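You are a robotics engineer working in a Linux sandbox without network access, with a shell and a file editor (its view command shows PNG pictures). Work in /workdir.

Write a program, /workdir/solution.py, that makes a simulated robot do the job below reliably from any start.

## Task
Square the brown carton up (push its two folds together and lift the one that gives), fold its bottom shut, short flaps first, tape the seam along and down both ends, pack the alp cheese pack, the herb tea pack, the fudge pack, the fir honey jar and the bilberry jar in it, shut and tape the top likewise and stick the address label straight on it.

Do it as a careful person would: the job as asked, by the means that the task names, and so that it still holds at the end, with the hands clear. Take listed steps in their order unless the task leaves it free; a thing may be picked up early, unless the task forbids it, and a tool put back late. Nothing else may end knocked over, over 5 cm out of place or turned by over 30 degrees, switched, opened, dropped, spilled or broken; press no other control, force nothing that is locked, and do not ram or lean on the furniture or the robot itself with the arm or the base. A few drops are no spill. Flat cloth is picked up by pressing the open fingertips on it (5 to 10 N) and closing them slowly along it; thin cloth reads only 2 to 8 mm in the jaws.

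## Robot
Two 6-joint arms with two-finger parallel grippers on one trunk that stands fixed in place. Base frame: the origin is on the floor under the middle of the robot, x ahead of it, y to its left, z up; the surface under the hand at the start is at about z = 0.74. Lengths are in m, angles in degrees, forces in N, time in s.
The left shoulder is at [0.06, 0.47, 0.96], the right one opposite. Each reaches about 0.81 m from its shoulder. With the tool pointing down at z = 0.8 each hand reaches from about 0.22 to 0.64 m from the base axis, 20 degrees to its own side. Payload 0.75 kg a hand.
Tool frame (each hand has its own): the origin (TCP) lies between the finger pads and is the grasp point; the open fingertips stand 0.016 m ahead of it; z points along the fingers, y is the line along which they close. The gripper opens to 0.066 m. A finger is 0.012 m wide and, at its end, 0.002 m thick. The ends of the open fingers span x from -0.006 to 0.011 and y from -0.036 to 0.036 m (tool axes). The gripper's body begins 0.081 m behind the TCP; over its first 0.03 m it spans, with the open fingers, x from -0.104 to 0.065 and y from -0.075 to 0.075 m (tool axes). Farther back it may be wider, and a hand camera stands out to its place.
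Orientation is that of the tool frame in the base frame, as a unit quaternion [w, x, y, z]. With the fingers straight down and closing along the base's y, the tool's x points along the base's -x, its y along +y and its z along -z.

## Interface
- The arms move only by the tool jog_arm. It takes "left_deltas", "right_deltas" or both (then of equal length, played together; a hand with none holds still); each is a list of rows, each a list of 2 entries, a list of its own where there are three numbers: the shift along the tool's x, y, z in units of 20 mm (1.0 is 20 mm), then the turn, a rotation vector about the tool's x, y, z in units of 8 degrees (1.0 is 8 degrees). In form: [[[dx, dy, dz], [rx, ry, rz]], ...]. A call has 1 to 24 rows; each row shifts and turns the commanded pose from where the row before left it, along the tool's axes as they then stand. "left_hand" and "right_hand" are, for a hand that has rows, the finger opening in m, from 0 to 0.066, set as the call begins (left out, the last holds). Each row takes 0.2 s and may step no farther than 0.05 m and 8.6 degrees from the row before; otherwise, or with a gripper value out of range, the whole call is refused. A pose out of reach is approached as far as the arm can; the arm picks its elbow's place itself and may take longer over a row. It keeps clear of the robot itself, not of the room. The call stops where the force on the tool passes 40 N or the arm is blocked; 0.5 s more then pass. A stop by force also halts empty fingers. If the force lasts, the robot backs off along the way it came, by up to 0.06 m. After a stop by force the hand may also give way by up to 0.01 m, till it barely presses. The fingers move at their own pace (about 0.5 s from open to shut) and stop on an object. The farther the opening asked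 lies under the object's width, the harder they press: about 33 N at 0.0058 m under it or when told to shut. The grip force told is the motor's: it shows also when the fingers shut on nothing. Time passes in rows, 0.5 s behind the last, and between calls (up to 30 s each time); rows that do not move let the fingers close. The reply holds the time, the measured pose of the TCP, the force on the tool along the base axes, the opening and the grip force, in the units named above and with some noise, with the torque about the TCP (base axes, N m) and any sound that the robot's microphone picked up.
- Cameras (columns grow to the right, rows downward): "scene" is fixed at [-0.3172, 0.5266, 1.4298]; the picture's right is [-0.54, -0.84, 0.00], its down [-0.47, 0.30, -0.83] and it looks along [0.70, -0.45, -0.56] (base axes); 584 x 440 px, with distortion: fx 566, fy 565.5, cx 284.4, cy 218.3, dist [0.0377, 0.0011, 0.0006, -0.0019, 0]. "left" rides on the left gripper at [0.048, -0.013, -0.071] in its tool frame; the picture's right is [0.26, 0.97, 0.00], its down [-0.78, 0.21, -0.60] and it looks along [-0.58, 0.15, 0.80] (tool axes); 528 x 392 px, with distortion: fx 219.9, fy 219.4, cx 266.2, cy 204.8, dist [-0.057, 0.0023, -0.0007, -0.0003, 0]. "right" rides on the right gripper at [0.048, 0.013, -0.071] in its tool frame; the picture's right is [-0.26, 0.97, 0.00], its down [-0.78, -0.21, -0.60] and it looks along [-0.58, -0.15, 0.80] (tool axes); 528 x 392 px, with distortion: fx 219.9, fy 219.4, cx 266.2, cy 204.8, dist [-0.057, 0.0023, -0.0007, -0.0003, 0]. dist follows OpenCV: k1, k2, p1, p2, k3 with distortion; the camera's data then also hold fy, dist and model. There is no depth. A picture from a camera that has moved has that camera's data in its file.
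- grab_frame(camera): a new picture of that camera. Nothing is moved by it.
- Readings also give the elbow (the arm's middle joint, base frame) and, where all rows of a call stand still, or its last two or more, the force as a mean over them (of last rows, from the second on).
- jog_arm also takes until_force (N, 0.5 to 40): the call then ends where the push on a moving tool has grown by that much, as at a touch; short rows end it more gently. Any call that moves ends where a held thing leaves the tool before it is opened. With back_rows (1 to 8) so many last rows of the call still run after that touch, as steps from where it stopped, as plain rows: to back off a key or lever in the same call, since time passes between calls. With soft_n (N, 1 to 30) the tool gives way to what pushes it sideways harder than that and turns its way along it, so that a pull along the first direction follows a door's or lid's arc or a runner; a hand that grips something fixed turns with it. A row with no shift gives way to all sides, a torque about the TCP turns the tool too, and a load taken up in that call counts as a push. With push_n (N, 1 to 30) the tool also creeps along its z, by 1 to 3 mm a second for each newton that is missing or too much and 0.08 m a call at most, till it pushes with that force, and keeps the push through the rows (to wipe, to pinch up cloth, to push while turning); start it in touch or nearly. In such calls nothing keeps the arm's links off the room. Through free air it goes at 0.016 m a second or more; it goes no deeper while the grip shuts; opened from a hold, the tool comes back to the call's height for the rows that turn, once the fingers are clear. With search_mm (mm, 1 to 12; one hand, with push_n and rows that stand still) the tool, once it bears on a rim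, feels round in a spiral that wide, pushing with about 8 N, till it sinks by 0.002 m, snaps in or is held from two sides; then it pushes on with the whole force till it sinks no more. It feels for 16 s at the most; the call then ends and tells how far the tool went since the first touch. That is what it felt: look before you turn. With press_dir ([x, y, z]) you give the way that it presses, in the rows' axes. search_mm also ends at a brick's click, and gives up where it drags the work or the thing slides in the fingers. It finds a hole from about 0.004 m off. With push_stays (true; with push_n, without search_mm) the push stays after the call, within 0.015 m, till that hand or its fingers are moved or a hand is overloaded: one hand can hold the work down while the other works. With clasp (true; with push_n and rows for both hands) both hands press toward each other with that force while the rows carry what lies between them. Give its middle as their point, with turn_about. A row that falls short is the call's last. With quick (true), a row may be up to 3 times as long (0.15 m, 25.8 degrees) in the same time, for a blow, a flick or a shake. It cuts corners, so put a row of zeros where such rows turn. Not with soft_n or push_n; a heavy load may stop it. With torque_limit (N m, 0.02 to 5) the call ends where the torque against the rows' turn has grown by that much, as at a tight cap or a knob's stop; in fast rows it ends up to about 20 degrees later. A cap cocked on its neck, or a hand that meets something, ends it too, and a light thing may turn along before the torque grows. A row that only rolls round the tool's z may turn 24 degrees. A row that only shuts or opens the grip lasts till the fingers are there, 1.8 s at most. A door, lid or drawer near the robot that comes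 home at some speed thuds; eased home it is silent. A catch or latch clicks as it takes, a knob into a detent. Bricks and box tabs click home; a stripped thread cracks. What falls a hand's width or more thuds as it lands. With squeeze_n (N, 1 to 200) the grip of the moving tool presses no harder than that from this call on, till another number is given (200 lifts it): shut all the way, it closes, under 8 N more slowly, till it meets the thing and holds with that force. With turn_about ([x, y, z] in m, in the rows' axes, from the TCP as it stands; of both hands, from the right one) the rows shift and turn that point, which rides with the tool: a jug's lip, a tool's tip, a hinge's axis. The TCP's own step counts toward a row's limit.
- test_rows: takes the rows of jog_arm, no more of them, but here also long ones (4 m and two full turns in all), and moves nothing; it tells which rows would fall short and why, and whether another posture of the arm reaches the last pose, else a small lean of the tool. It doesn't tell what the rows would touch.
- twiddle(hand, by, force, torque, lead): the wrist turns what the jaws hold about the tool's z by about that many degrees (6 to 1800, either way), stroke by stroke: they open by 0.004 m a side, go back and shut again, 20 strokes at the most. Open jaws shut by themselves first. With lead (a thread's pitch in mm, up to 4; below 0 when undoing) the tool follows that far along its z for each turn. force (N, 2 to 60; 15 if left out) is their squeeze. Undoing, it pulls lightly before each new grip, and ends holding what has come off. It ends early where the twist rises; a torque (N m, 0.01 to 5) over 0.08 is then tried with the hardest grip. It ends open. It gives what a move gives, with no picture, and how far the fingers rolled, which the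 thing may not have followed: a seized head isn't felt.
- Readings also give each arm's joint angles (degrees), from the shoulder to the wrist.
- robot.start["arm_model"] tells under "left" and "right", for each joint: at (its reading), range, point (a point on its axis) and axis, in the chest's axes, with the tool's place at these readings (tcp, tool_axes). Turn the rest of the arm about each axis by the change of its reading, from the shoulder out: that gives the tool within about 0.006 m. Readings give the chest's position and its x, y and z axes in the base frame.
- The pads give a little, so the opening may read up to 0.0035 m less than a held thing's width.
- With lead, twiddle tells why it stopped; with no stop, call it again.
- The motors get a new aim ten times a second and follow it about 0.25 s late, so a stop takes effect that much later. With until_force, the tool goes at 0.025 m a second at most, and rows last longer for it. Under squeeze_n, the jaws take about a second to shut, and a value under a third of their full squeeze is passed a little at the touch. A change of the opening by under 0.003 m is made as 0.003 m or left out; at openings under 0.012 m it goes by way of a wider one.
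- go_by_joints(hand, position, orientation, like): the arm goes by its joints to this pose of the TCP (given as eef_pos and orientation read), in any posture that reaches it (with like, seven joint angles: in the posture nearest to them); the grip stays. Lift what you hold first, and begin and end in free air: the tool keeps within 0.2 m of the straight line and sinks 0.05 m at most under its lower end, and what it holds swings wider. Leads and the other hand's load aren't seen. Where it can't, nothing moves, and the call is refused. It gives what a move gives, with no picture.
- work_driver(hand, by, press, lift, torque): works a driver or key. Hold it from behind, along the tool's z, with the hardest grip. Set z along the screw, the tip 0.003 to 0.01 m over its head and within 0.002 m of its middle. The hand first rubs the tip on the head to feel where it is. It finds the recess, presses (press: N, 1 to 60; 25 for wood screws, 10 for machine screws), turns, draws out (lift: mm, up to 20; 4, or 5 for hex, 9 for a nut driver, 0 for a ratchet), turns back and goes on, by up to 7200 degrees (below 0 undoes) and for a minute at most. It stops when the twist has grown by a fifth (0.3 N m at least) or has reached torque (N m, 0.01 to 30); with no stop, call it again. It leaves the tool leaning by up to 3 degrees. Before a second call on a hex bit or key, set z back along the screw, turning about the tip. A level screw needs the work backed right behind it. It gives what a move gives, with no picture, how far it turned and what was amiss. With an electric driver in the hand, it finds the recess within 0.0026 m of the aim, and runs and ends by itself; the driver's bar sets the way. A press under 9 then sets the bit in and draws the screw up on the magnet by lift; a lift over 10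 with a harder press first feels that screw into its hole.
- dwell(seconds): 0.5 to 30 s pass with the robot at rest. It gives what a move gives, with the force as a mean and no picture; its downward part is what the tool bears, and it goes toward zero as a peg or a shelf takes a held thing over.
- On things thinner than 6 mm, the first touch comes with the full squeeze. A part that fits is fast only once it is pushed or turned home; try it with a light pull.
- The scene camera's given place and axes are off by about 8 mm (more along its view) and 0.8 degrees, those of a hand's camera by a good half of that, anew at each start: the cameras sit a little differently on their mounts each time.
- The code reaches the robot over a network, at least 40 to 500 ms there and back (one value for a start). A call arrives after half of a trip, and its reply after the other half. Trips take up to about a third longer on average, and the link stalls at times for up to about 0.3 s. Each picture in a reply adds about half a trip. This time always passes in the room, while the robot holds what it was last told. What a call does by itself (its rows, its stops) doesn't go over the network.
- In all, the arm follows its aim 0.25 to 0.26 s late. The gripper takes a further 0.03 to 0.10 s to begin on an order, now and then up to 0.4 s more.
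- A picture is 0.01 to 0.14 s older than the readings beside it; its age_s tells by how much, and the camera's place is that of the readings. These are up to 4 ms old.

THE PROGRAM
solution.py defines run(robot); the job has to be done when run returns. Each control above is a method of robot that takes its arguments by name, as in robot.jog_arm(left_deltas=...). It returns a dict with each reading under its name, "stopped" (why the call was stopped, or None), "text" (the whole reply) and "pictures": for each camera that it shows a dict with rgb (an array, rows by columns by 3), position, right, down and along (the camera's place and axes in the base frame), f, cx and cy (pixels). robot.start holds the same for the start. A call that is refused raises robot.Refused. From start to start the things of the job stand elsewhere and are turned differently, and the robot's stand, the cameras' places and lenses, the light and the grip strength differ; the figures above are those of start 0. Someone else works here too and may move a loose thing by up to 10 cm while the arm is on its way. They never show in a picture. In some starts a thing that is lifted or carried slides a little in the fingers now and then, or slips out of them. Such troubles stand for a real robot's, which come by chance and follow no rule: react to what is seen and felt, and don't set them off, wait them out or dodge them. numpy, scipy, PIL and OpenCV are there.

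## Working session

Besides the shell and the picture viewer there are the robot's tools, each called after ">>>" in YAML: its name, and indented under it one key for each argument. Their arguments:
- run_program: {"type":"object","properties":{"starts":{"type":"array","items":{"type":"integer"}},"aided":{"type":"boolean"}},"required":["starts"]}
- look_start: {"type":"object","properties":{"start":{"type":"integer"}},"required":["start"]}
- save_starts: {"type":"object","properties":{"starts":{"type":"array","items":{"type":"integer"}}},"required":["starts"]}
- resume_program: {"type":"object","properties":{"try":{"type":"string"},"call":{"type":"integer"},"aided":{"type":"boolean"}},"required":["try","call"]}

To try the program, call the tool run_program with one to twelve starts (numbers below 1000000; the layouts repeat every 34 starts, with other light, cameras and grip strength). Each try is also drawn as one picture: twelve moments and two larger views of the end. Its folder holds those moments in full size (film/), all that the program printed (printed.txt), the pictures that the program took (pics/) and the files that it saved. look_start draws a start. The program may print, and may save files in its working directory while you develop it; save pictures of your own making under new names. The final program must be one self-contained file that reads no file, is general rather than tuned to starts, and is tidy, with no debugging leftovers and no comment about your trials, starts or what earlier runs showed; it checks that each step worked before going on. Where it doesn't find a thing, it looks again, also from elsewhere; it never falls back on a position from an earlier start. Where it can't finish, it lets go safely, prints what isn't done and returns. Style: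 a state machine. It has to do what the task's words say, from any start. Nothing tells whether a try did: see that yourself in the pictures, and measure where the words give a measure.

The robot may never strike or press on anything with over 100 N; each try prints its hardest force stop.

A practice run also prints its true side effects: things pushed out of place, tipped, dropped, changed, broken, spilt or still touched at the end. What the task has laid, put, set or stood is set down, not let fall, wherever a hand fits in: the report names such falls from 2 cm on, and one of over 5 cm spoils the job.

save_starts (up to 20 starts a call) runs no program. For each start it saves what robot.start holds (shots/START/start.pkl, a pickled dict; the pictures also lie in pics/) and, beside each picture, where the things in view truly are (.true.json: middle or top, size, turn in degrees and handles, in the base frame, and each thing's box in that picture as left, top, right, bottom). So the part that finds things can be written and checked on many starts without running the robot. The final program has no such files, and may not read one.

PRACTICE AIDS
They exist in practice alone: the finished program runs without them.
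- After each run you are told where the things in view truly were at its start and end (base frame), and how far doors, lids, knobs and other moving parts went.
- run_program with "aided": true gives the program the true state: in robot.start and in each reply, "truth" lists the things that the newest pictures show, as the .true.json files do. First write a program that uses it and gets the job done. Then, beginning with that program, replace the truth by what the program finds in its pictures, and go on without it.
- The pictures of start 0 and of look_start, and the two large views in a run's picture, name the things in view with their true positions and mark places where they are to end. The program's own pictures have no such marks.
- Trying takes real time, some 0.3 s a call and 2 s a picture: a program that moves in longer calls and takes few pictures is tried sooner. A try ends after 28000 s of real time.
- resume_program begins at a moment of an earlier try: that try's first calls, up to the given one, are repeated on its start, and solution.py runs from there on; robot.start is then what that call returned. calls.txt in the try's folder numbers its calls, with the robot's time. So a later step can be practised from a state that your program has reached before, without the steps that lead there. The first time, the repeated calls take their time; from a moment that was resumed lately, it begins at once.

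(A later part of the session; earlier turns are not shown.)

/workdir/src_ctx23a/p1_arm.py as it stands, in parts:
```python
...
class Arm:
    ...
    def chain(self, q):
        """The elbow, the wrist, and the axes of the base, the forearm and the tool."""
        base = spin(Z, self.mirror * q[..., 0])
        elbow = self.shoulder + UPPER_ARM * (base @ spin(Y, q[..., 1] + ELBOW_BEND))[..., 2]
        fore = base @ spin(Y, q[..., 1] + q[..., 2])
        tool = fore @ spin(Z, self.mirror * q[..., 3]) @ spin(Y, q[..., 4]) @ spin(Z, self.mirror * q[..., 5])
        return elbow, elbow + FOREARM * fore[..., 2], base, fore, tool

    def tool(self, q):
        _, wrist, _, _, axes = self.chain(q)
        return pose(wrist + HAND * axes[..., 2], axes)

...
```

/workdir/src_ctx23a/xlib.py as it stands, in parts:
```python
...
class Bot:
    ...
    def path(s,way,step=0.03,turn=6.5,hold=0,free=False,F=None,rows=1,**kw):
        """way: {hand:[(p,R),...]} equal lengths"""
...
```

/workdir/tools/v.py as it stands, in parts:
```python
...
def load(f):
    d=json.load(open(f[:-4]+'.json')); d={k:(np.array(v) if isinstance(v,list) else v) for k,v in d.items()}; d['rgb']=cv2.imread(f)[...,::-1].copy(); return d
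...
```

```bash
cd /workdir; sed -n 205,300p runs/098_start140/printed.txt | cut -c1-260; cat tmp/q.py
```

```text
[619 1258s] flaps [85.582 50 90.951 53 ]
[619 1258s] box [0.363 -0.019 0.798] az 153 sh 91 [86 51 91 52] sup 0.96 | true [0.356 -0.022 0.797] az 153 up 1.00 bB90 bT50 bW91 fT50 lT88 lW89 rB90 rT88 rW89
[619 1258s] place_for_taping
[623 1263s] box [0.363 -0.019 0.798] az 153 sh 91 [89 51 89 52] sup 0.94 | true [0.356 -0.022 0.797] az 153 up 1.00 bB90 bT50 bW91 fT50 lT88 lW89 rB90 rT88 rW89
[623 1263s] box [0.362 -0.018 0.798] az 153 sh 91 [90 97 90 93] sup 0.83 | true [0.356 -0.022 0.797] az 153 up 1.00 bB90 bT50 bW91 fT50 lT88 lW89 rB90 rT88 rW89
[623 1263s] place costs 0.17 0.02
[623 1263s] fetch_gun
[626 1269s] thing tape gun [0.635 -0.363 3.568] ([0.479, -0.321, 0.769], 3.0)
[630 1273s] confirm tape gun [0 0.001] 0.6 314
[637 1295s] tape
[644 1308s] box [0.36 -0.016 0.798] az 153 sh 91 [89 51 89 52] sup 0.95 | true [0.356 -0.022 0.797] az 153 up 1.00 bB90 bT50 bW91 fT50 lT88 lW89 rB90 rT88 rW89
[644 1308s] gun [50.011 0.008 -0 0 -0.001 -0 -0.437 -0.215 0.279] 0.93 396 true [-182 -0 -10] own [-181 -8 -13] box [356 -22 797] 153 50 F [2 3 -4] [-6 1 1]
[651 1324s] [-0.148 -0.058 -3 ] true [-148 -2 -55] own [-146 -0 -63] box [356 -22 797] 153 89 F [-1 -5 -3] [-4 4 14]
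[655 1330s] [-0.136 -0.042 -3 ] rip true [-138 1 -35] own [-119 1 -38] box [356 -22 797] 153 90 F [-5 -1 -7] [-2 2 14]
[657 1333s] [-0.136 -0.008 0 ] rip true [-137 1 -4] own [-117 -0 -8] box [356 -22 797] 153 90 F [-6 -1 -7] [-3 3 16]
[659 1335s] [-0.136 -0.002 0 ] true [-136 -1 2] own [-117 -1 -2] box [356 -22 797] 153 90 F [-7 0 -7] [-3 2 15]
[661 1337s] [-0.136 0 0 ] rip true [-130 -4 10] own [-110 -4 6] box [355 -22 797] 153 90 F [-5 0 -5] [-3 3 14]
[663 1338s] [-0.136 0.003 0 ] true [-100 -8 19] own [-99 -8 13] box [355 -22 797] 153 90 F [-3 -6 -3] [-4 4 13]
[665 1342s] [-0.075 0.012 6 ] rip true [-79 3 16] own [-77 2 9] box [355 -22 797] 153 90 F [-3 -7 5] [-3 2 14]
[667 1345s] [-0.04 0.012 8 ] rip true [-46 3 16] own [-44 2 9] box [355 -22 797] 153 90 F [-2 -6 5] [-3 2 14]
[673 1361s] [0.02 0.012 20 ] rip, rip, rip true [12 0 17] own [13 -1 9] box [355 -21 797] 153 90 F [-2 5 0] [1 -1 8]
[675 1366s] [0.07 0.012 34 ] rip, rip true [64 -1 15] own [64 -2 6] box [355 -21 797] 153 90 F [-3 5 1] [1 -1 9]
[677 1372s] [0.115 0.012 54 ] rip, rip, rip true [112 -5 14] own [112 -7 3] box [355 -21 797] 153 90 F [-5 5 1] [0 -1 9]
[679 1374s] [0.12 0.012 58 ] true [118 -4 13] own [116 -8 2] box [355 -21 797] 153 90 F [-5 5 1] [0 -2 9]
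[681 1376s] [0.124 0.012 58 ] true [123 -4 13] own [121 -8 2] box [355 -21 797] 153 90 F [-6 5 1] [2 -1 9]
[683 1378s] [0.128 0.012 58 ] true [127 -4 14] own [123 -8 3] box [355 -21 797] 153 90 F [-6 6 1] [1 -1 9]
[685 1380s] [0.132 0.012 58 ] true [140 -2 -4] own [137 -7 -8] box [355 -21 797] 153 90 F [-3 6 -4] [1 -1 8]
[687 1383s] [0.136 -0.012 63 ] rip true [139 -3 -8] own [125 -11 1] box [355 -21 797] 153 90 F [-0 7 -5] [0 -0 8]
[689 1386s] [0.136 -0.025 63 ] rip true [139 -4 -18] own [125 -12 -9] box [356 -21 797] 153 90 F [2 6 -2] [-1 -0 7]
[691 1388s] [0.136 -0.04 63 ] true [139 -5 -30] own [124 -14 -22] box [356 -21 797] 153 90 F [5 4 -2] [-0 -2 8]
[693 1390s] [0.136 -0.054 63 ] rip true [140 -7 -48] own [124 -15 -39] box [356 -22 797] 153 90 F [6 3 -2] [-1 0 7]
[695 1393s] [0.148 -0.054 63 ] true [148 -15 -48] own [132 -21 -40] box [356 -22 797] 153 90 F [-7 8 -3] [-0 -2 8]
While trying to tape the seam: the arm stopped: stopped in row 7 (right hand): the arm was blocked; the commanded pose is now the measured one.
[697 1399s] TROUBLE [('tape', 2229), ('lay_tape', 2266), ('roll', 2206)]
[701 1406s] tape
While trying to tape the seam: the arm stopped: stopped in row 8 (right hand): the arm was blocked; the commanded pose is now the measured one.
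[702 1409s] TROUBLE [('tape', 2222), ('travel', 1180), ('travel', 502)]
[706 1416s] tape
[714 1432s] box [0.36 -0.015 0.798] az 153 sh 91 [89 53 89 51] sup 0.83 | true [0.355 -0.021 0.797] az 153 up 1.00 bT90 bW91 fT90 lT90 lW89 rT90 rW89
[714 1432s] box [0.36 -0.016 0.798] az 153 sh 91 [90 88 90 90] sup 0.90 | true [0.355 -0.021 0.797] az 153 up 1.00 bT90 bW91 fT90 lT90 lW89 rT90 rW89
[714 1432s] gun [49.565 0.007 0.004 0 0.001 0 -0.918 0.033 0.556] 0.86 485 true [-173 -8 -8] own [-175 -7 -15] box [356 -22 797] 153 90 F [-4 -6 -5] [-0 0 -2]
[719 1444s] [-0.148 -0.058 -3 ] true [-149 -5 -50] own [-148 -4 -58] box [356 -22 797] 153 90 F [-6 -8 -3] [-1 1 18]
[721 1448s] [-0.136 -0.042 -3 ] rip true [-138 3 -40] own [-118 2 -43] box [356 -22 797] 153 90 F [-10 -7 -5] [1 1 16]
[723 1451s] [-0.136 -0.008 0 ] rip true [-136 -3 5] own [-117 -3 -2] box [356 -22 797] 153 90 F [-7 -5 -3] [-0 1 16]
[725 1453s] [-0.136 -0.002 0 ] true [-132 -3 10] own [-111 -5 6] box [356 -22 797] 153 90 F [-3 -1 -5] [-1 1 16]
[727 1454s] [-0.136 0 0 ] true [-128 -3 13] own [-109 -4 9] box [356 -22 797] 153 90 F [-6 -7 0] [-2 1 17]
[729 1456s] [-0.136 0.003 0 ] true [-103 -3 18] own [-102 -4 12] box [356 -22 797] 153 90 F [-3 -6 -4] [-2 1 14]
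[731 1460s] [-0.075 0.012 6 ] rip true [-82 6 16] own [-78 4 9] box [356 -22 797] 153 90 F [-3 -7 5] [-2 2 15]
[733 1463s] [-0.04 0.012 8 ] rip, rip true [-49 3 17] own [-47 2 8] box [356 -22 797] 153 90 F [-3 -4 4] [-1 2 16]
[739 1479s] [0.02 0.012 20 ] rip, rip, rip true [11 0 17] own [14 0 7] box [355 -21 797] 153 90 F [-2 5 -1] [-1 1 9]
[741 1484s] [0.07 0.012 34 ] rip, rip true [62 -2 16] own [62 -4 5] box [355 -21 797] 153 90 F [-3 4 -1] [-1 1 8]
[743 1490s] [0.115 0.012 54 ] rip, rip, rip true [113 -5 15] own [113 -9 1] box [355 -21 797] 153 90 F [-5 6 1] [-1 1 9]
[745 1492s] [0.12 0.012 58 ] true [116 -5 15] own [116 -8 1] box [355 -21 797] 153 90 F [-6 6 2] [-2 -0 9]
[747 1494s] [0.124 0.012 58 ] true [121 -7 15] own [120 -9 1] box [355 -21 797] 153 90 F [-6 5 0] [-2 1 9]
[749 1496s] [0.128 0.012 58 ] true [131 -4 11] own [124 -9 1] box [355 -21 797] 153 90 F [-5 6 -1] [-2 1 8]
[751 1497s] [0.132 0.012 58 ] true [139 -3 1] own [135 -7 -7] box [355 -21 797] 153 90 F [-4 6 -2] [-2 1 7]
[753 1501s] [0.136 -0.012 63 ] rip true [138 -3 -1] own [124 -11 4] box [355 -21 797] 153 90 F [2 5 -3] [-3 1 8]
[755 1503s] [0.136 -0.025 63 ] true [139 -2 -12] own [124 -11 -7] box [355 -21 797] 153 90 F [2 6 -2] [-1 2 7]
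[757 1506s] [0.136 -0.04 63 ] rip true [139 -5 -25] own [124 -14 -19] box [355 -21 797] 153 90 F [6 3 -1] [-1 1 8]
[759 1508s] [0.136 -0.054 63 ] rip true [139 -5 -40] own [123 -15 -35] box [356 -22 797] 153 90 F [6 5 -2] [-3 1 8]
[761 1510s] [0.148 -0.054 63 ] true [149 -12 -46] own [133 -21 -41] box [356 -22 797] 153 90 F [-4 5 -2] [1 -0 9]
While trying to tape the seam: the arm stopped: stopped in row 6 (right hand): the arm was blocked; the commanded pose is now the measured one.
[763 1516s] TROUBLE [('tape', 2229), ('lay_tape', 2266), ('roll', 2206)]
[767 1523s] tape
[775 1543s] box [0.36 -0.016 0.798] az 153 sh 91 [89 52 89 53] sup 0.82 | true [0.356 -0.022 0.797] az 153 up 1.00 bT90 bW91 fT90 lT90 lW89 rT90 rW89
[775 1543s] box [0.36 -0.016 0.798] az 153 sh 91 [90 89 90 90] sup 0.91 | true [0.356 -0.022 0.797] az 153 up 1.00 bT90 bW91 fT90 lT90 lW89 rT90 rW89
[775 1543s] gun [49.559 0.011 0.003 0 -0 0 -0.952 -0.217 1.128] 0.92 443 true [-170 -5 -10] own [-171 -6 -18] box [356 -22 797] 153 90 F [-2 -5 -4] [-1 -0 -3]
[782 1559s] [-0.148 -0.058 -3 ] true [-146 -2 -44] own [-146 -1 -54] box [356 -22 797] 153 90 F [-0 -1 -4] [0 -0 19]
[786 1565s] [-0.136 -0.042 -3 ] rip true [-136 4 -44] own [-118 5 -50] box [356 -22 797] 153 90 F [-5 -2 -7] [-0 -0 18]
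[788 1568s] [-0.136 -0.008 0 ] rip true [-138 -2 -12] own [-117 -1 -17] box [356 -22 797] 153 90 F [-5 -1 -7] [0 1 18]
[790 1570s] [-0.136 -0.002 0 ] true [-136 -1 -5] own [-117 -1 -11] box [356 -22 797] 153 90 F [-6 0 -8] [-1 1 18]
[792 1572s] [-0.136 0 0 ] true [-137 -2 -5] own [-116 -1 -10] box [356 -21 797] 153 90 F [-5 -1 -8] [-1 1 17]
[794 1574s] [-0.136 0.003 0 ] true [-137 -2 -3] own [-116 -1 -8] box [356 -22 797] 153 90 F [-6 0 -8] [-1 0 15]
[796 1575s] [-0.136 0.006 0 ] true [-137 -3 1] own [-116 -3 -4] box [356 -22 797] 153 90 F [-5 -0 -6] [-2 2 16]
[798 1577s] [-0.136 0.008 0 ] rip true [-131 -4 10] own [-109 -3 5] box [356 -22 797] 153 90 F [-4 -1 -5] [-1 0 15]
[800 1579s] [-0.132 0.01 0 ] true [-98 -6 17] own [-97 -4 11] box [356 -22 797] 153 90 F [-2 -6 -3] [-2 2 16]
[802 1582s] [-0.075 0.012 6 ] rip true [-86 -1 16] own [-81 -1 8] box [356 -22 797] 153 90 F [-3 -5 8] [-2 2 15]
[804 1585s] [-0.04 0.012 8 ] rip true [-53 -2 16] own [-49 -2 7] box [355 -21 797] 153 90 F [-2 -5 8] [-1 1 17]
[812 1604s] [0.02 0.012 20 ] rip, rip true [-2 -2 16] own [6 -2 4] box [355 -21 797] 153 90 F [-1 3 5] [-3 1 11]
[814 1610s] [0.07 0.012 34 ] rip, rip, rip true [51 -3 16] own [58 -1 -0] box [355 -21 797] 153 90 F [-4 4 3] [-2 0 10]
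[816 1615s] [0.115 0.012 54 ] rip, rip true [104 -3 13] own [107 -4 -6] box [355 -21 797] 153 90 F [-6 5 2] [-3 -0 10]
[818 1617s] [0.12 0.012 58 ] rip true [112 -6 13] own [113 -5 -7] box [355 -21 797] 153 90 F [-6 5 1] [-2 -1 9]
[820 1619s] [0.124 0.012 58 ] true [115 -6 14] own [117 -8 -6] box [355 -21 797] 153 90 F [-6 6 1] [-1 0 10]
[822 1621s] [0.128 0.012 58 ] true [118 -9 15] own [121 -8 -7] box [355 -21 797] 153 90 F [-5 6 1] [-1 -0 9]
[824 1622s] [0.132 0.012 58 ] true [122 -9 15] own [124 -9 -7] box [355 -21 797] 153 90 F [-6 6 1] [-2 -0 10]
[826 1624s] [0.136 0.012 58 ] true [142 0 -11] own [135 -7 -11] box [355 -21 797] 153 90 F [-2 5 0] [-4 1 10]
[828 1626s] [0.14 0.012 58 ] true [144 -0 -11] own [141 -5 -23] box [355 -21 797] 153 90 F [-5 6 -6] [-1 -1 11]
[830 1630s] [0.136 -0.012 63 ] rip true [139 -0 -13] own [123 -10 -9] box [355 -21 797] 153 90 F [0 6 -2] [-1 1 9]
[832 1632s] [0.136 -0.025 63 ] rip true [139 -3 -22] own [123 -12 -17] box [356 -21 797] 153 90 F [3 6 -3] [-2 -1 9]
[834 1634s] [0.136 -0.04 63 ] rip true [139 -3 -38] own [123 -12 -32] box [356 -21 797] 153 90 F [10 0 -2] [-3 1 9]
[836 1636s] [0.136 -0.054 63 ] true [139 -1 -53] own [122 -11 -48] box [356 -22 797] 153 90 F [7 2 -2] [-2 0 9]
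[838 1639s] [0.148 -0.054 63 ] true [148 -8 -57] own [131 -17 -52] box [356 -22 797] 153 90 F [-6 7 -3] [-1 -1 10]
[840 1643s] [0.176 -0.01 40 ] true [175 -4 -20] own [161 -5 -24] box [356 -22 797] 153 90 F [6 -7 -4] [-1 -0 9]
[842 1648s] [0.126 0.08 20 ] snap true [134 -8 77] own [123 -8 67] box [356 -22 797] 153 90 F [1 0 -6] [-2 0 10]
[843 1651s] return_gun
[852 1676s] thing tape gun [0.644 -0.359 4.017] ([0.488, -0.319, 0.769], 6.0)
import sys,pickle,numpy as np
np.set_printoptions(precision=3,suppress=True,linewidth=250)
L=pickle.load(open(f'/workdir/runs/{sys.argv[1]}/log.pkl','rb')); a,b=int(sys.argv[2]),int(sys.argv[3]); h=sys.argv[4]
for e in L:
    if a<=e['n']<=b:
        print(e['n'],f"{e['t']:.0f}",np.array(e[h]['pos']),np.round(e[h]['q']).astype(int),'F',np.round(e[h]['F']).astype(int),f"g{e[h]['gap']*1000:.0f}",(e['stopped'] or '')[:70],e['heard'] or '')
```

```bash
cd /workdir; grep -n -E "def taping_costs" -A48 src/p5_setup.py; grep -n -i "blocked" runs/098_start140/calls.txt | cut -c1-300
```

```text
438:    def taping_costs(self, frames):
439-        """How hard it is for the right arm to tape a carton in each of some frames."""
440-        stages = [(-WALL - 0.04, -0.02, 0), (-WALL, -LEG, -3), (0, 0.012, 15), (0.152, 0.012, 58), (WALL, -0.012, 63),
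441-                  (WALL, -LEG, 63), (WALL + 0.04, -0.01, 40), (WALL + 0.02, 0.05, 25)]
442-        guns = np.array(frames)[:, None] @ np.array([shifted(roller_at(*stage), -1.45 * wrist_flex(stage[2]) * Y) for stage in stages])
443-        grips = [gun_in_hand(GUN_DROOP + more) for more in (-4, 4)] if self.held is None else [self.held]
444-        hands = guns[:, int(self.held is not None):, None] @ np.linalg.inv(grips)
445-        margins = self.right.joints(hands.reshape(-1, 4, 4))[1].reshape(len(guns), -1).min(1)
446-        balls = GUN_BALLS[:, :3] @ np.swapaxes(guns[..., :3, :3], -1, -2) + guns[..., None, :3, 3]
447-        clear = np.min([(block.distance(balls) - GUN_BALLS[:, 3]).min((1, 2))
448-                        for block in self.blocks(self.gun, carton=False) + ROBOT_BLOCKS], 0)
449-        return np.maximum(1 - margins / 10, 0) ** 2 + np.maximum(1 - clear / 0.015, 0) ** 2
450-
451-    def standing_costs(self, frames):
452-        """How bad some frames are for the carton to stand in, the tape gun's place apart."""
453-        return (crowding(footprints(frames), self.blocks(self.gun, carton=False))
454-                + np.maximum((self.edge + 0.09 - np.array(frames)[:, 0, 3]) / 0.025, 0) ** 2)
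455-
456-    def work_places(self):
457-        """Frames in which the carton stands near the middle and is easy to tape, and how much worse each is than the best."""
458-        wanted, height = (TOP_PLACE, SITTING) if self.upright else (BOTTOM_PLACE, STANDING)
459-        places = vec(*itertools.product(np.arange(33, 44) / 100, np.arange(-10, 9) / 100, range(140, 165, 5)))
460-        frames = pose(np.c_[places[:, :2], np.full(len(places), TABLE + height)], spin(Z, places[:, 2]))
461-        costs = self.taping_costs(frames) + self.standing_costs(frames) + np.linalg.norm((places - wanted) * (6, 4, 0.015), axis=1)
462-        costs -= costs.min()
463-        return frames[costs < 3], costs[costs < 3]
464-
465-    def work_place(self):
466-        """The frame in which the carton is to be worked on. It leaves room to take the tape gun and to put it back."""
467-        frames, costs = self.work_places()
468-        outlines = footprints(frames)
469-        if self.upright:
470-            costs += np.min([cost + crowding(outlines, gun_room(gun)) for gun, cost in self.homes()], 0).clip(0, 1.5)
471-        return frames[np.argmin(costs + crowding(outlines, gun_room(self.gun)))]
472-
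473-    def carry_carton(self, *courses):
474-        """Takes the carton by its flap at +y, leads it through the frames of the first course that is easy, and sets it down."""
475-        body, left = self.body, self.left
476-        self.travel({self.right: RESTING})
477-        course, *grip = self.choose(left, lambda course, *grip: carrying(courses[course], *grip),
478-                                    [(course, *grip) for course in range(len(courses)) for grip in FLAP_GRIPS],
479-                                    self.blocks(carton=False), lambda course, *grip: 0.6 * course + grip_dislike(*grip),
480-                                    gap=0.04, other=self.right.balls(RESTING))
481-        frames, poses = courses[course], carrying(courses[course], *grip)
482-        say('carry', course, grip)
483-        self.approach({left: poses[1]}, {left: 0.04}, {left: (poses[0] - poses[1])[:3, 3]}, self.confirm_carton)
484-        body.grip(left, 0, squeeze_n=200)
485-        if not 0.0005 < body.opening(left) < 0.006:
486-            raise Trouble("the flap is not in the hand")
```

```bash
cd /workdir; python3 tmp/q.py 098_start140 690 706 right; python3 tmp/q.py 098_start140 758 768 right;  python3 tmp/q.py 098_start140 836 844 right; sed -n '694,704p' runs/098_start140/calls.txt | cut -c1-400; python3 - <<'E'
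import pickle
L=pickle.load(open('/workdir/runs/098_start140/log.pkl','rb'))
print(L[690].keys(), L[690]['right'].keys())
E
```

```text
690 1388 [0.09  0.137 0.944] [106  57   0  49 -76  85  26] F [-6 -1 -2] g23  
692 1390 [0.09  0.138 0.926] [106  59   0  49 -77  85  27] F [-6  0 -2] g23  rip
694 1393 [0.086 0.145 0.928] [106  61   0  45 -76  85  27] F [  3 -10  -3] g23  
696 1395 [0.089 0.134 0.911] [105  56   0  53 -72  81  31] F [ 2 -8 -2] g22 stopped in row 7 (right hand): the arm was blocked; the commanded pose snap, rip
697 1399 [0.075 0.136 1.031] [107  54   0  35 -72  91   7] F [ 0 -1 -6] g22  snap
698 1401 [0.072 0.138 1.034] [107  55   0  33 -73  91   1] F [ 0  4 -2] g22  
699 1403 [0.036 0.126 1.047] [111  55   0  30 -73  95   0] F [  4 -10  -6] g22  
700 1405 [0.036 0.126 1.047] [111  55   0  30 -73  95   0] F [ 4 -8 -4] g22  
701 1406 [0.036 0.126 1.047] [111  55   0  30 -73  95   0] F [ 3 -8 -4] g22  
702 1409 [0.193 0.115 1.   ] [ 95  56   0  32 -65  94  -4] F [-1  4 -3] g22 stopped in row 8 (right hand): the arm was blocked; the commanded pose 
703 1411 [0.194 0.115 1.004] [ 95  56   0  32 -66  94  -9] F [ 0  3 -4] g22  
704 1413 [0.159 0.113 1.025] [ 98  59   0  23 -67  99 -13] F [  1 -10  -5] g22  
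705 1414 [0.159 0.113 1.025] [ 98  59   0  23 -67  99 -13] F [ 1 -8 -4] g22  
706 1416 [0.159 0.113 1.025] [ 98  59   0  23 -67 100 -13] F [ 1 -8 -5] g22  
758 1508 [0.088 0.138 0.933] [106  58   0  49 -77  85  27] F [-7 -1 -2] g23  rip
760 1510 [0.083 0.144 0.931] [106  60   0  45 -77  86  27] F [ 2 -6 -2] g23  
762 1513 [0.086 0.135 0.911] [106  57   0  52 -73  82  31] F [ 3 -6 -2] g22 stopped in row 6 (right hand): the arm was blocked; the commanded pose 
763 1516 [0.072 0.135 1.035] [107  53   0  37 -73  90   7] F [ 1  0 -6] g22  snap
764 1518 [0.069 0.134 1.043] [108  53   0  36 -74  91   3] F [ 0 -2 -2] g22  
765 1521 [0.034 0.123 1.051] [111  54   0  33 -74  95   0] F [  4 -10  -6] g22  
766 1522 [0.034 0.123 1.051] [111  54   0  33 -74  95   0] F [ 4 -9 -5] g22  
767 1523 [0.034 0.123 1.051] [111  54   0  33 -74  95   0] F [ 3 -8 -5] g22  
768 1530 [ 0.508 -0.088  1.108] [ 37  32   0  39  12  80 -25] F [9 7 0] g22  
837 1639 [0.081 0.143 0.918] [106  61   0  46 -77  85  27] F [ 3 -9 -3] g23  
839 1643 [0.104 0.121 1.008] [102  39   0  60 -61  75  31] F [-2  9 -4] g22  
841 1648 [0.208 0.072 1.129] [ 86  20   0  62 -36  68  16] F [-1  0 -6] g22  snap
843 1651 [0.208 0.072 1.132] [ 86  20   0  61 -36  68  16] F [-1  2 -5] g22  
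844 1656 [ 0.423 -0.335  1.054] [ 22   6   0  84  -4  92 -41] F [ 6  3 -2] g22  
694 1392.7 s jog_arm
695 1393.0 s grab_frame
696 1395.4 s jog_arm
697 1398.9 s jog_arm
698 1400.8 s jog_arm
699 1403.3 s jog_arm
700 1404.7 s jog_arm
701 1406.1 s jog_arm
702 1409.0 s jog_arm
703 1410.9 s jog_arm
704 1412.9 s jog_armTraceback (most recent call last):
  File "<stdin>", line 3, in <module>
IndexError: list index out of range
```

```bash
cd /workdir; cat src/dev.py; cat tools/res.py; cat tools/final.py; cat tools/mk.sh
```

```text
# ================================================================ development wrapper
import pickle, time, traceback, io, os
np.set_printoptions(precision=3, suppress=True, linewidth=200)
class Tap:
    def __init__(s, robot):
        s.robot, s.start, s.Refused, s.n, s.truth, s.shots, s.last, s.fresh = robot, robot.start, robot.Refused, 0, {}, [], robot.start, []
        s.keep(robot.start)
    def keep(s, r):
        if 'truth' in r: s.fresh = r['truth']
        for t in r.get('truth') or []: s.truth[t['name']] = dict(t, n=s.n)
        if 'left_eef_pos' in r: s.last = r
    def __getattr__(s, name):
        f = getattr(s.robot, name)
        def call(**k):
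            r = f(**k); s.n += 1; s.keep(r)
            if 'left_eef_pos' in r: LOG.append(dict(n=s.n, t=r['time'], truth=r.get('truth'), stopped=r['stopped'], heard=r.get('heard'), text=' '.join(f'{x}: {r[x]}' for x in r if 'reach' in x), **{h: dict(pos=r[h+'_eef_pos'], quat=r[h+'_orientation'], q=r[h+'_joint angles'], F=r[h+'_contact_force'], gap=r[h+'_finger_gap'], aim=a.aim.copy(), off=a.offsets.copy(), push=a.push.copy()) for h, a in zip(('left','right'), BODY[0].arms)}))
            if name == 'jog_arm' and LOG[-1]['text']: print('      REACH', s.n, LOG[-1]['text'][:300])
            if name == 'grab_frame':
                b = BODY[0]
                s.shots.append(dict(n=s.n, cam=k['camera'], truth=r.get('truth'), read=[a.read.copy() for a in b.arms], gap=[b.opening(a) for a in b.arms], load=[a.load for a in b.arms], offsets=[a.offsets.copy() for a in b.arms]))
            return r
        return call
class Dump(pickle.Pickler):
    def persistent_id(s, o):
        if isinstance(o, Tap): return 'tap'
        if isinstance(o, type) and globals().get(o.__name__) is o and o.__module__ == Tap.__module__: return o.__name__
class Load(pickle.Unpickler):
    def persistent_load(s, name): return TAP[0] if name == 'tap' else globals()[name]
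TAP, BODY, LOG, VERBOSE = [], [], [], False
_init = Body.__init__
def _body(s, robot): BODY[:] = [s]; _init(s, robot)
Body.__init__ = _body
def run(robot):
    TAP[:] = [Tap(robot)]; t0 = time.time()
    try: main(TAP[0])
    except Exception as e: print('EXC', repr(e)[:300], [(f.name, f.lineno) for f in traceback.extract_tb(e.__traceback__)][2:])
    pickle.dump(TAP[0].shots, open('shots.pkl', 'wb')); pickle.dump(LOG, open('log.pkl', 'wb')); print(f'calls {TAP[0].n} real {time.time()-t0:.0f}s cpu {time.process_time():.0f}s'); print(' ' * 6000)

def say(*a): print(f'[{TAP[0].n} {BODY[0].reply["time"]:.0f}s]',' '.join(' '.join(map(str,a)).split()).replace('[ ','[').replace('. ',' ').replace('.]',']'))
def wall(): return ([t['now'] for t in TAP[0].fresh if t['name'] in('brown carton left wall','brown carton right wall')]+[None])[0]
def true_box():
    T={t['name'][13:]:t for t in TAP[0].fresh or [] if t['name'].startswith('brown carton')}
    V={'back bottom flap':(-.056,0,.08675),'front bottom flap':(-.056,0,-.08675),'back top flap':(.056,0,.08675),'front top flap':(.056,0,-.08675),
       'left bottom flap':(-.052,.12175,0),'right bottom flap':(-.052,-.12175,0),'left top flap':(.052,.12175,0),'right top flap':(.052,-.12175,0)}
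    a=[(V[k],T[k]['pivot']) for k in V if k in T]
    if len(a)<3: return 'unseen'
    m=np.array([x[0] for x in a]); w=np.array([x[1] for x in a]); R=Rotation.align_vectors(w-w.mean(0),m-m.mean(0))[0].as_matrix(); c=w.mean(0)-R@m.mean(0)
    ax=[t['axis'] for k,t in T.items() if k[:4] in('back','fron') and 'flap' in k]
    return f"{c} az {wrap(azimuth(vec(*ax[0]))-90,180)+90 if ax else 0:.0f} up {R[2,0]:.2f} "+' '.join(f"{k[0]}{k.split()[1][0].upper()}{t['now']:.0f}" for k,t in sorted(T.items()) if 'now' in t and abs(t['now'])>1.5)
_found=Carton.found
def found(s,views,*a):
    c,r=_found(s,views,*a); say('  box',c.frame[:3,3],f'az {wrap(azimuth(c.frame[:3,0])-90,180)+90:.0f} sh {c.shear:.0f}',c.upper.round(),f'sup {r.support:.2f}','| true',true_box())
    FITS.append(dict(n=TAP[0].n,k=len(views),frame=c.frame,shear=c.shear,upper=c.upper.copy(),lower=c.lower,before=(s.frame,s.shear,s.upper.copy()),args=a)); return c,r
Carton.found=found; FITS=[]
_find=Thing.find
def find(s,views,*a):
    ok=_find(s,views,*a); t=TAP[0].truth.get(s.name if 'gun' not in s.name else 'red tape gun')
    if len(views)<10 or not ok: say('  thing',s.name,ok and s.place,t and (t['centre'],t.get('yaw')))
    return ok
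Thing.find=find
def drive(robot,resume=None,until='done',state=None,fix=None):
    if resume:
        robot.n=resume[1]; job=Load(open(f'/workdir/runs/{resume[0]}/snap_{resume[1]}.pkl','rb')).load(); BODY[:]=[job.body]
        for a in job.arms:
            for k,v in Arm(a.name).__dict__.items(): a.__dict__.setdefault(k,v)
        if not hasattr(job,'fields'):
            st=pickle.load(open(f"/workdir/shots/{int(resume[0].split('start')[1])%34}/start.pkl",'rb')); b=Body.__new__(Body); b.left,b.right=b.arms=Arm('left'),Arm('right'); b.sounds=[]; b.note(st)
            job.fields={a:View(Camera(a.name,c),st['pictures'][a.name],[c],[OPEN]) for a,c in zip(job.arms,b.arms)}
        if state: job.state=state
        if fix: fix(job)
    else: job=Job(robot)
    for v in job.fields.values(): v.rgb=v.brightness=v.roughness=None
    try:
        while job.state not in(until,'done'):
            Dump(open(f'snap_{robot.n}.pkl','wb')).dump(job); say(job.state); job.step()
        Dump(open(f'snap_{robot.n}.pkl','wb')).dump(job); say('end')
    finally:
        pickle.dump(dict(fits=FITS,offsets=[a.offsets for a in job.arms],cams=[(c.correction,c.table_colour) for c in job.cameras.values()]),open('extra.pkl','wb'))
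    return job
def true_carton(job):
    T={t['name'][13:]:t for t in TAP[0].fresh or [] if t['name'].startswith('brown carton')}
    V={'back bottom flap':(-.056,0,.08675),'front bottom flap':(-.056,0,-.08675),'back top flap':(.056,0,.08675),'front top flap':(.056,0,-.08675),
       'left bottom flap':(-.052,.12175,0),'right bottom flap':(-.052,-.12175,0),'left top flap':(.052,.12175,0),'right top flap':(.052,-.12175,0)}
    P={'':(0,0,-.08675),'back wall':(0,0,.08675),'left wall':(0,.12175,0),'right wall':(0,-.12175,0)}
    a=[(V[k],T[k]['pivot']) for k in V if k in T]+[(P[k],T[k]['centre']) for k in P if k in T]
    if len(a)<3: return None
    m=np.array([x[0] for x in a]); w=np.array([x[1] for x in a]); R=Rotation.align_vectors(w-w.mean(0),m-m.mean(0))[0].as_matrix(); c=w.mean(0)-R@m.mean(0)
    x=R[:,1]*np.sign(R[:,1]@job.carton.frame[:3,0]); z=R[:,0]*np.sign(R[:,0]@job.carton.frame[:3,2])
    return pose(c,np.column_stack([x,np.cross(z,x),z]))
def true_gun_frame(job):
    t=[t for t in TAP[0].fresh or [] if t['name']=='red tape gun']
    if not t: return None
    t=t[0]; c=vec(*t['centre']); v=c-vec(*t['handles'][0]); y=-job.right.where[:3,1]
    R=Rotation.align_vectors([unit(v),y],[unit(vec(0.094,0.0163,0)),Y],weights=[10,1])[0].as_matrix()
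    return pose(c-R@vec(-0.141,0.051,0.029),R)
def true_gun(job):
    G,C=true_gun_frame(job),true_carton(job)
    if G is None or C is None: return 'unseen'
    b=within(job.carton.frame,carry(job.right.where@job.held,ROLLER))-TOP*Z
    fl=[round(t['now']) for t in TAP[0].fresh if 'flap' in t['name'] and t['name'][13:17] in('back','fron') and ('top' if job.upright else 'bottom') in t['name']]
    return f"true {((within(C,carry(G,ROLLER))-TOP*Z)*1000).round()} own {(b*1000).round()} box {(C[:3,3]*1000).round()} {azimuth(C[:3,0]):.0f} {min(fl+[99])} F {(job.body.force(job.right)@C[:3,:3]).round()} {(job.body.force(job.left)@C[:3,:3]).round()}"
def mark(job): Dump(open(f'snap_{TAP[0].n}.pkl','wb')).dump(job); say('mark')
def true_thing(job, thing):
    t=[t for t in (job.snap('left','right','scene') and 0 or TAP[0].truth.values()) if t['name']==thing.name and t['n']>TAP[0].n-3]; C=true_carton(job)
    if not t or C is None: return 'unseen'
    return f"{(within(C,vec(*t[0]['centre']))*1000).round()} yaw {wrap(t[0].get('yaw',0)-azimuth(C[:3,0]),180):.0f} box {(C[:3,3]*1000).round()} {azimuth(C[:3,0]):.0f} { {k:v for k,v in t[0].items() if k not in ('name','box','centre','yaw','n','size')} }"
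def true_label(job):
    t=[t for t in TAP[0].fresh or [] if t['name']=='address label']; C=true_carton(job)
    if C is None: C=job.carton.frame
    if not t: return 'unseen'
    return f"{((within(C,vec(*t[0]['centre']))-TOP*Z)*1000).round()} yaw {wrap(t[0].get('yaw',0)+90-azimuth(C[:3,0]),180):.0f} tilt {t[0].get('tilt')} {t[0].get('foot_top_z')}"
"""res.py RUN_startN:call[:until[:state]] ... : builds a solution.py that resumes whichever of these moments it is started from"""
import sys,pickle,os
rows=[]
for a in sys.argv[1:]:
    p=a.split(':')+['','']; L=pickle.load(open(f'/workdir/runs/{p[0]}/log.pkl','rb')); e=[e for e in L if e['n']<=int(p[1])][-1]
    assert os.path.exists(f'/workdir/runs/{p[0]}/snap_{p[1]}.pkl'),a
    rows.append((list(map(float,e['left']['pos']))+list(map(float,e['right']['pos']))+[e['t']/1000],p[0],int(p[1]),p[2] or 'done',p[3] or None))
extra=open('/workdir/exp/x.py').read() if os.environ.get('X') else 'fix=None\n'
open('/workdir/exp/r.py','w').write(extra+f'''def main(robot):
    s=robot.start; here=np.r_[s['left_eef_pos'],s['right_eef_pos'],s['time']/1000]
    _,run,call,until,state=min({rows!r},key=lambda r:np.linalg.norm(here-r[0]))
    print('RESUME',run,call); drive(robot,(run,call),until=until,state=state,fix=fix)
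''')
os.system('bash /workdir/tools/mk.sh r')
"""builds the final program: the sources without the development lines"""
import glob,re,sys
s=''.join(open(f).read() for f in sorted(glob.glob('/workdir/src/p[0-9]_*.py')))
s=''.join(l for l in s.splitlines(True) if not l.lstrip().startswith('say('))
s=re.sub(r'\n{4,}','\n\n\n',s)
assert 'say(' not in s and 'true_' not in s.replace('true_up','')
open(sys.argv[1] if len(sys.argv)>1 else '/workdir/solution.py','w').write(s); compile(s,'s','exec'); print(len(s.splitlines()),'lines')
#!/bin/bash
cd /workdir; cat src/p[0-9]_*.py src/dev.py exp/$1.py > solution.py; python3 -m pyflakes solution.py 2>/dev/null | grep -v -e 'imported but unused' -e 'redefinition' | head; python3 -c "import ast;ast.parse(open('solution.py').read())"
```

```bash
cd /workdir; grep -n "GUN_WEIGHT\|GUN_DROOP =\|TOP_PLACE =\|BOTTOM_PLACE =\|def roller_at\|def wrist_flex" -A0 src/*.py; cat > tmp/sat.py <<'E'
import pickle,glob,numpy as np,re,sys
sys.path.insert(0,'/workdir')
ns={}
exec(open('/workdir/src/p0_base.py').read()+open('/workdir/src/p1_arm.py').read(),ns)
Arm=ns['Arm']; a=Arm('right'); np.set_printoptions(precision=3,suppress=True,linewidth=220)
rows=[]
for f in sorted(glob.glob('/workdir/runs/09[0-9]_*/log.pkl')+glob.glob('/workdir/runs/08[5-9]_*/log.pkl')):
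    L=pickle.load(open(f,'rb'))
    txt=open(f.replace('log.pkl','printed.txt')).read()
    marks=[int(m) for m in re.findall(r'^\[(\d+) \d+s\] \[0\.148 -0\.054 63 \]',txt,re.M)]
    for m in marks:
        i=[k for k,e in enumerate(L) if e['n']<=m][-1]
        if i+1>=len(L): continue
        e0,e1=L[i]['right'],L[i+1]['right']
        q=np.array(e0['q'])[[0,1,3,4,5,6]]
        q0=e0['aim']; el,wr,_,_,tool=a.chain(q0)
        r=lambda p: np.linalg.norm((p-a.shoulder)[:2])
        tcp=wr+0.2*tool[:,2]
        q1=np.array(e1['q'])[[0,1,3,4,5,6]]
        rows.append((r(wr),r(el),r(tcp),e0['aim'][1]-e0['off'][1]-q[1],e1['aim'][1]-e1['off'][1]-q1[1],q1[1]-q[1],f.split('/')[-2],m,bool(L[i+1]['stopped']),e0['pos'][2]))
for r in sorted(rows)[-45:]: print(np.array(r[:6]),r[6:])
print(len(rows))
E
python3 tmp/sat.py
```

```text
src/p5_setup.py:7:BOTTOM_PLACE, TOP_PLACE = vec(0.355, -0.05, 153), vec(0.365, 0.005, 155)
--
src/p5_setup.py:14:GUN_WEIGHT = 5
--
src/p5_setup.py:16:GUN_DROOP = 51              # the gun turns in the jaws by its own weight, till its handle meets the palm
--
src/p5_setup.py:123:def roller_at(along, up, tilt):
--
src/p5_setup.py:128:def wrist_flex(tilt):
--
src/p6_shut.py:181:        self.right.hold(*() if held is None else (held, GUN_BALLS, GUN_WEIGHT, 96))
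[  0.551   0.273   0.61    0.895   0.334 -17.6  ] ('085_start108', 1168, False, 0.9137)
[  0.552   0.256   0.58    1.383   1.583 -17.   ] ('098_start135', 256, False, 0.9886)
[  0.554   0.258   0.585   1.966   1.855 -16.4  ] ('098_start140', 270, False, 1.0066)
[  0.555   0.273   0.596   0.278  -0.417 -20.3  ] ('098_start144', 746, False, 0.9057)
[  0.555   0.275   0.611   1.378   1.018 -16.9  ] ('085_start108', 890, False, 0.9146)
[  0.555   0.259   0.585   1.393   0.895 -16.1  ] ('096_start125', 243, False, 1.0036)
[  0.555   0.259   0.581   1.327   1.114 -16.7  ] ('098_start144', 310, False, 0.9889)
[  0.556   0.259   0.589   1.776   1.754 -16.5  ] ('098_start137', 278, False, 1.0012)
[  0.557   0.26    0.59    2.066   1.573 -15.6  ] ('096_start130', 280, False, 1.0087)
[  0.558   0.261   0.584   2.35    1.983 -16.4  ] ('096_start132', 281, False, 0.9874)
[  0.558   0.261   0.586   1.968   2.146 -16.9  ] ('098_start163', 314, False, 0.9919)
[  0.559   0.276   0.603   0.795  -0.203 -19.6  ] ('096_start133', 691, False, 0.9238)
[  0.561   0.278   0.608   2.107   0.944 -19.7  ] ('098_start136', 735, False, 0.9114)
[  0.563   0.278   0.612   1.281   0.331 -17.4  ] ('086_start52', 693, False, 0.914)
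[  0.563   0.265   0.588   1.768   1.292 -16.6  ] ('096_start126', 263, False, 0.9841)
[  0.563   0.279   0.604   1.414   0.175 -20.1  ] ('098_start141', 672, False, 0.9126)
[  0.564   0.266   0.589   2.031   2.279 -16.7  ] ('098_start158', 261, False, 0.9999)
[  0.564   0.266   0.592   1.552   1.201 -16.4  ] ('098_start142', 259, False, 1.0002)
[  0.564   0.266   0.586   2.287   1.23  -15.4  ] ('096_start134', 282, False, 0.995)
[  0.565   0.279   0.601  -0.09   -0.514 -21.5  ] ('086_start52', 986, False, 0.9134)
[  0.566   0.281   0.605   1.451   0.728 -20.4  ] ('096_start125', 644, False, 0.9149)
[  0.567   0.281   0.623   1.386   0.647 -20.5  ] ('085_start108', 979, False, 0.9184)
[  0.567   0.28    0.603   1.038   0.154 -20.3  ] ('098_start158', 670, False, 0.9157)
[  0.568   0.269   0.594   2.066   1.454 -16.2  ] ('098_start139', 280, False, 1.0014)
[  0.568   0.281   0.6     0.281  -0.411 -21.4  ] ('098_start163', 740, False, 0.907)
[  0.568   0.281   0.608   0.483  -0.439 -20.5  ] ('096_start129', 739, False, 0.9094)
[  0.569   0.281   0.601  -0.243  -0.844 -21.1  ] ('098_start139', 691, False, 0.9184)
[  0.57    0.271   0.59    1.705   0.291 -15.5  ] ('096_start131', 274, False, 0.9855)
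[  0.571   0.283   0.602   0.519  -0.331 -21.3  ] ('096_start132', 705, False, 0.9059)
[  0.572   0.283   0.606   1.53    0.037 -20.3  ] ('096_start127', 640, False, 0.9066)
[  0.573   0.273   0.588   1.366   0.28  -16.3  ] ('096_start128', 244, False, 0.9912)
[  0.573   0.274   0.599   2.705   1.758 -16.2  ] ('098_start141', 264, False, 0.9993)
[  0.576   0.286   0.604   0.116  -0.588 -21.7  ] ('096_start128', 643, False, 0.9071)
[  0.576   0.286   0.615   0.597  -0.261 -20.7  ] ('096_start130', 689, False, 0.9219)
[  0.578   0.287   0.62    0.865  -0.655 -20.7  ] ('085_start108', 1077, False, 0.914)
[  0.578   0.278   0.605   2.761   2.182 -16.8  ] ('096_start127', 245, False, 0.991)
[  0.583   0.29    0.614   0.139  -0.964 -21.4  ] ('098_start142', 665, False, 0.9118)
[  0.584   0.291   0.625   0.841  -0.342 -21.7  ] ('096_start134', 685, False, 0.9179)
[  0.587   0.292   0.622   1.801 -18.891  -3.   ] ('098_start140', 761, True, 0.9309)
[  0.59    0.294   0.625   1.361   0.255 -22.7  ] ('096_start126', 652, False, 0.9036)
[  0.591   0.295   0.626   3.136 -16.801  -4.2  ] ('098_start140', 695, True, 0.928)
[  0.591   0.295   0.623   1.684   0.087 -22.3  ] ('098_start135', 674, False, 0.9026)
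[  0.593   0.296   0.628   3.784   1.496 -21.9  ] ('098_start140', 838, False, 0.9182)
[  0.594   0.297   0.619   1.823   0.218 -23.3  ] ('098_start137', 699, False, 0.9178)
[  0.599   0.3     0.617   5.292   0.931 -21.5  ] ('096_start131', 755, False, 0.9071)
60
```

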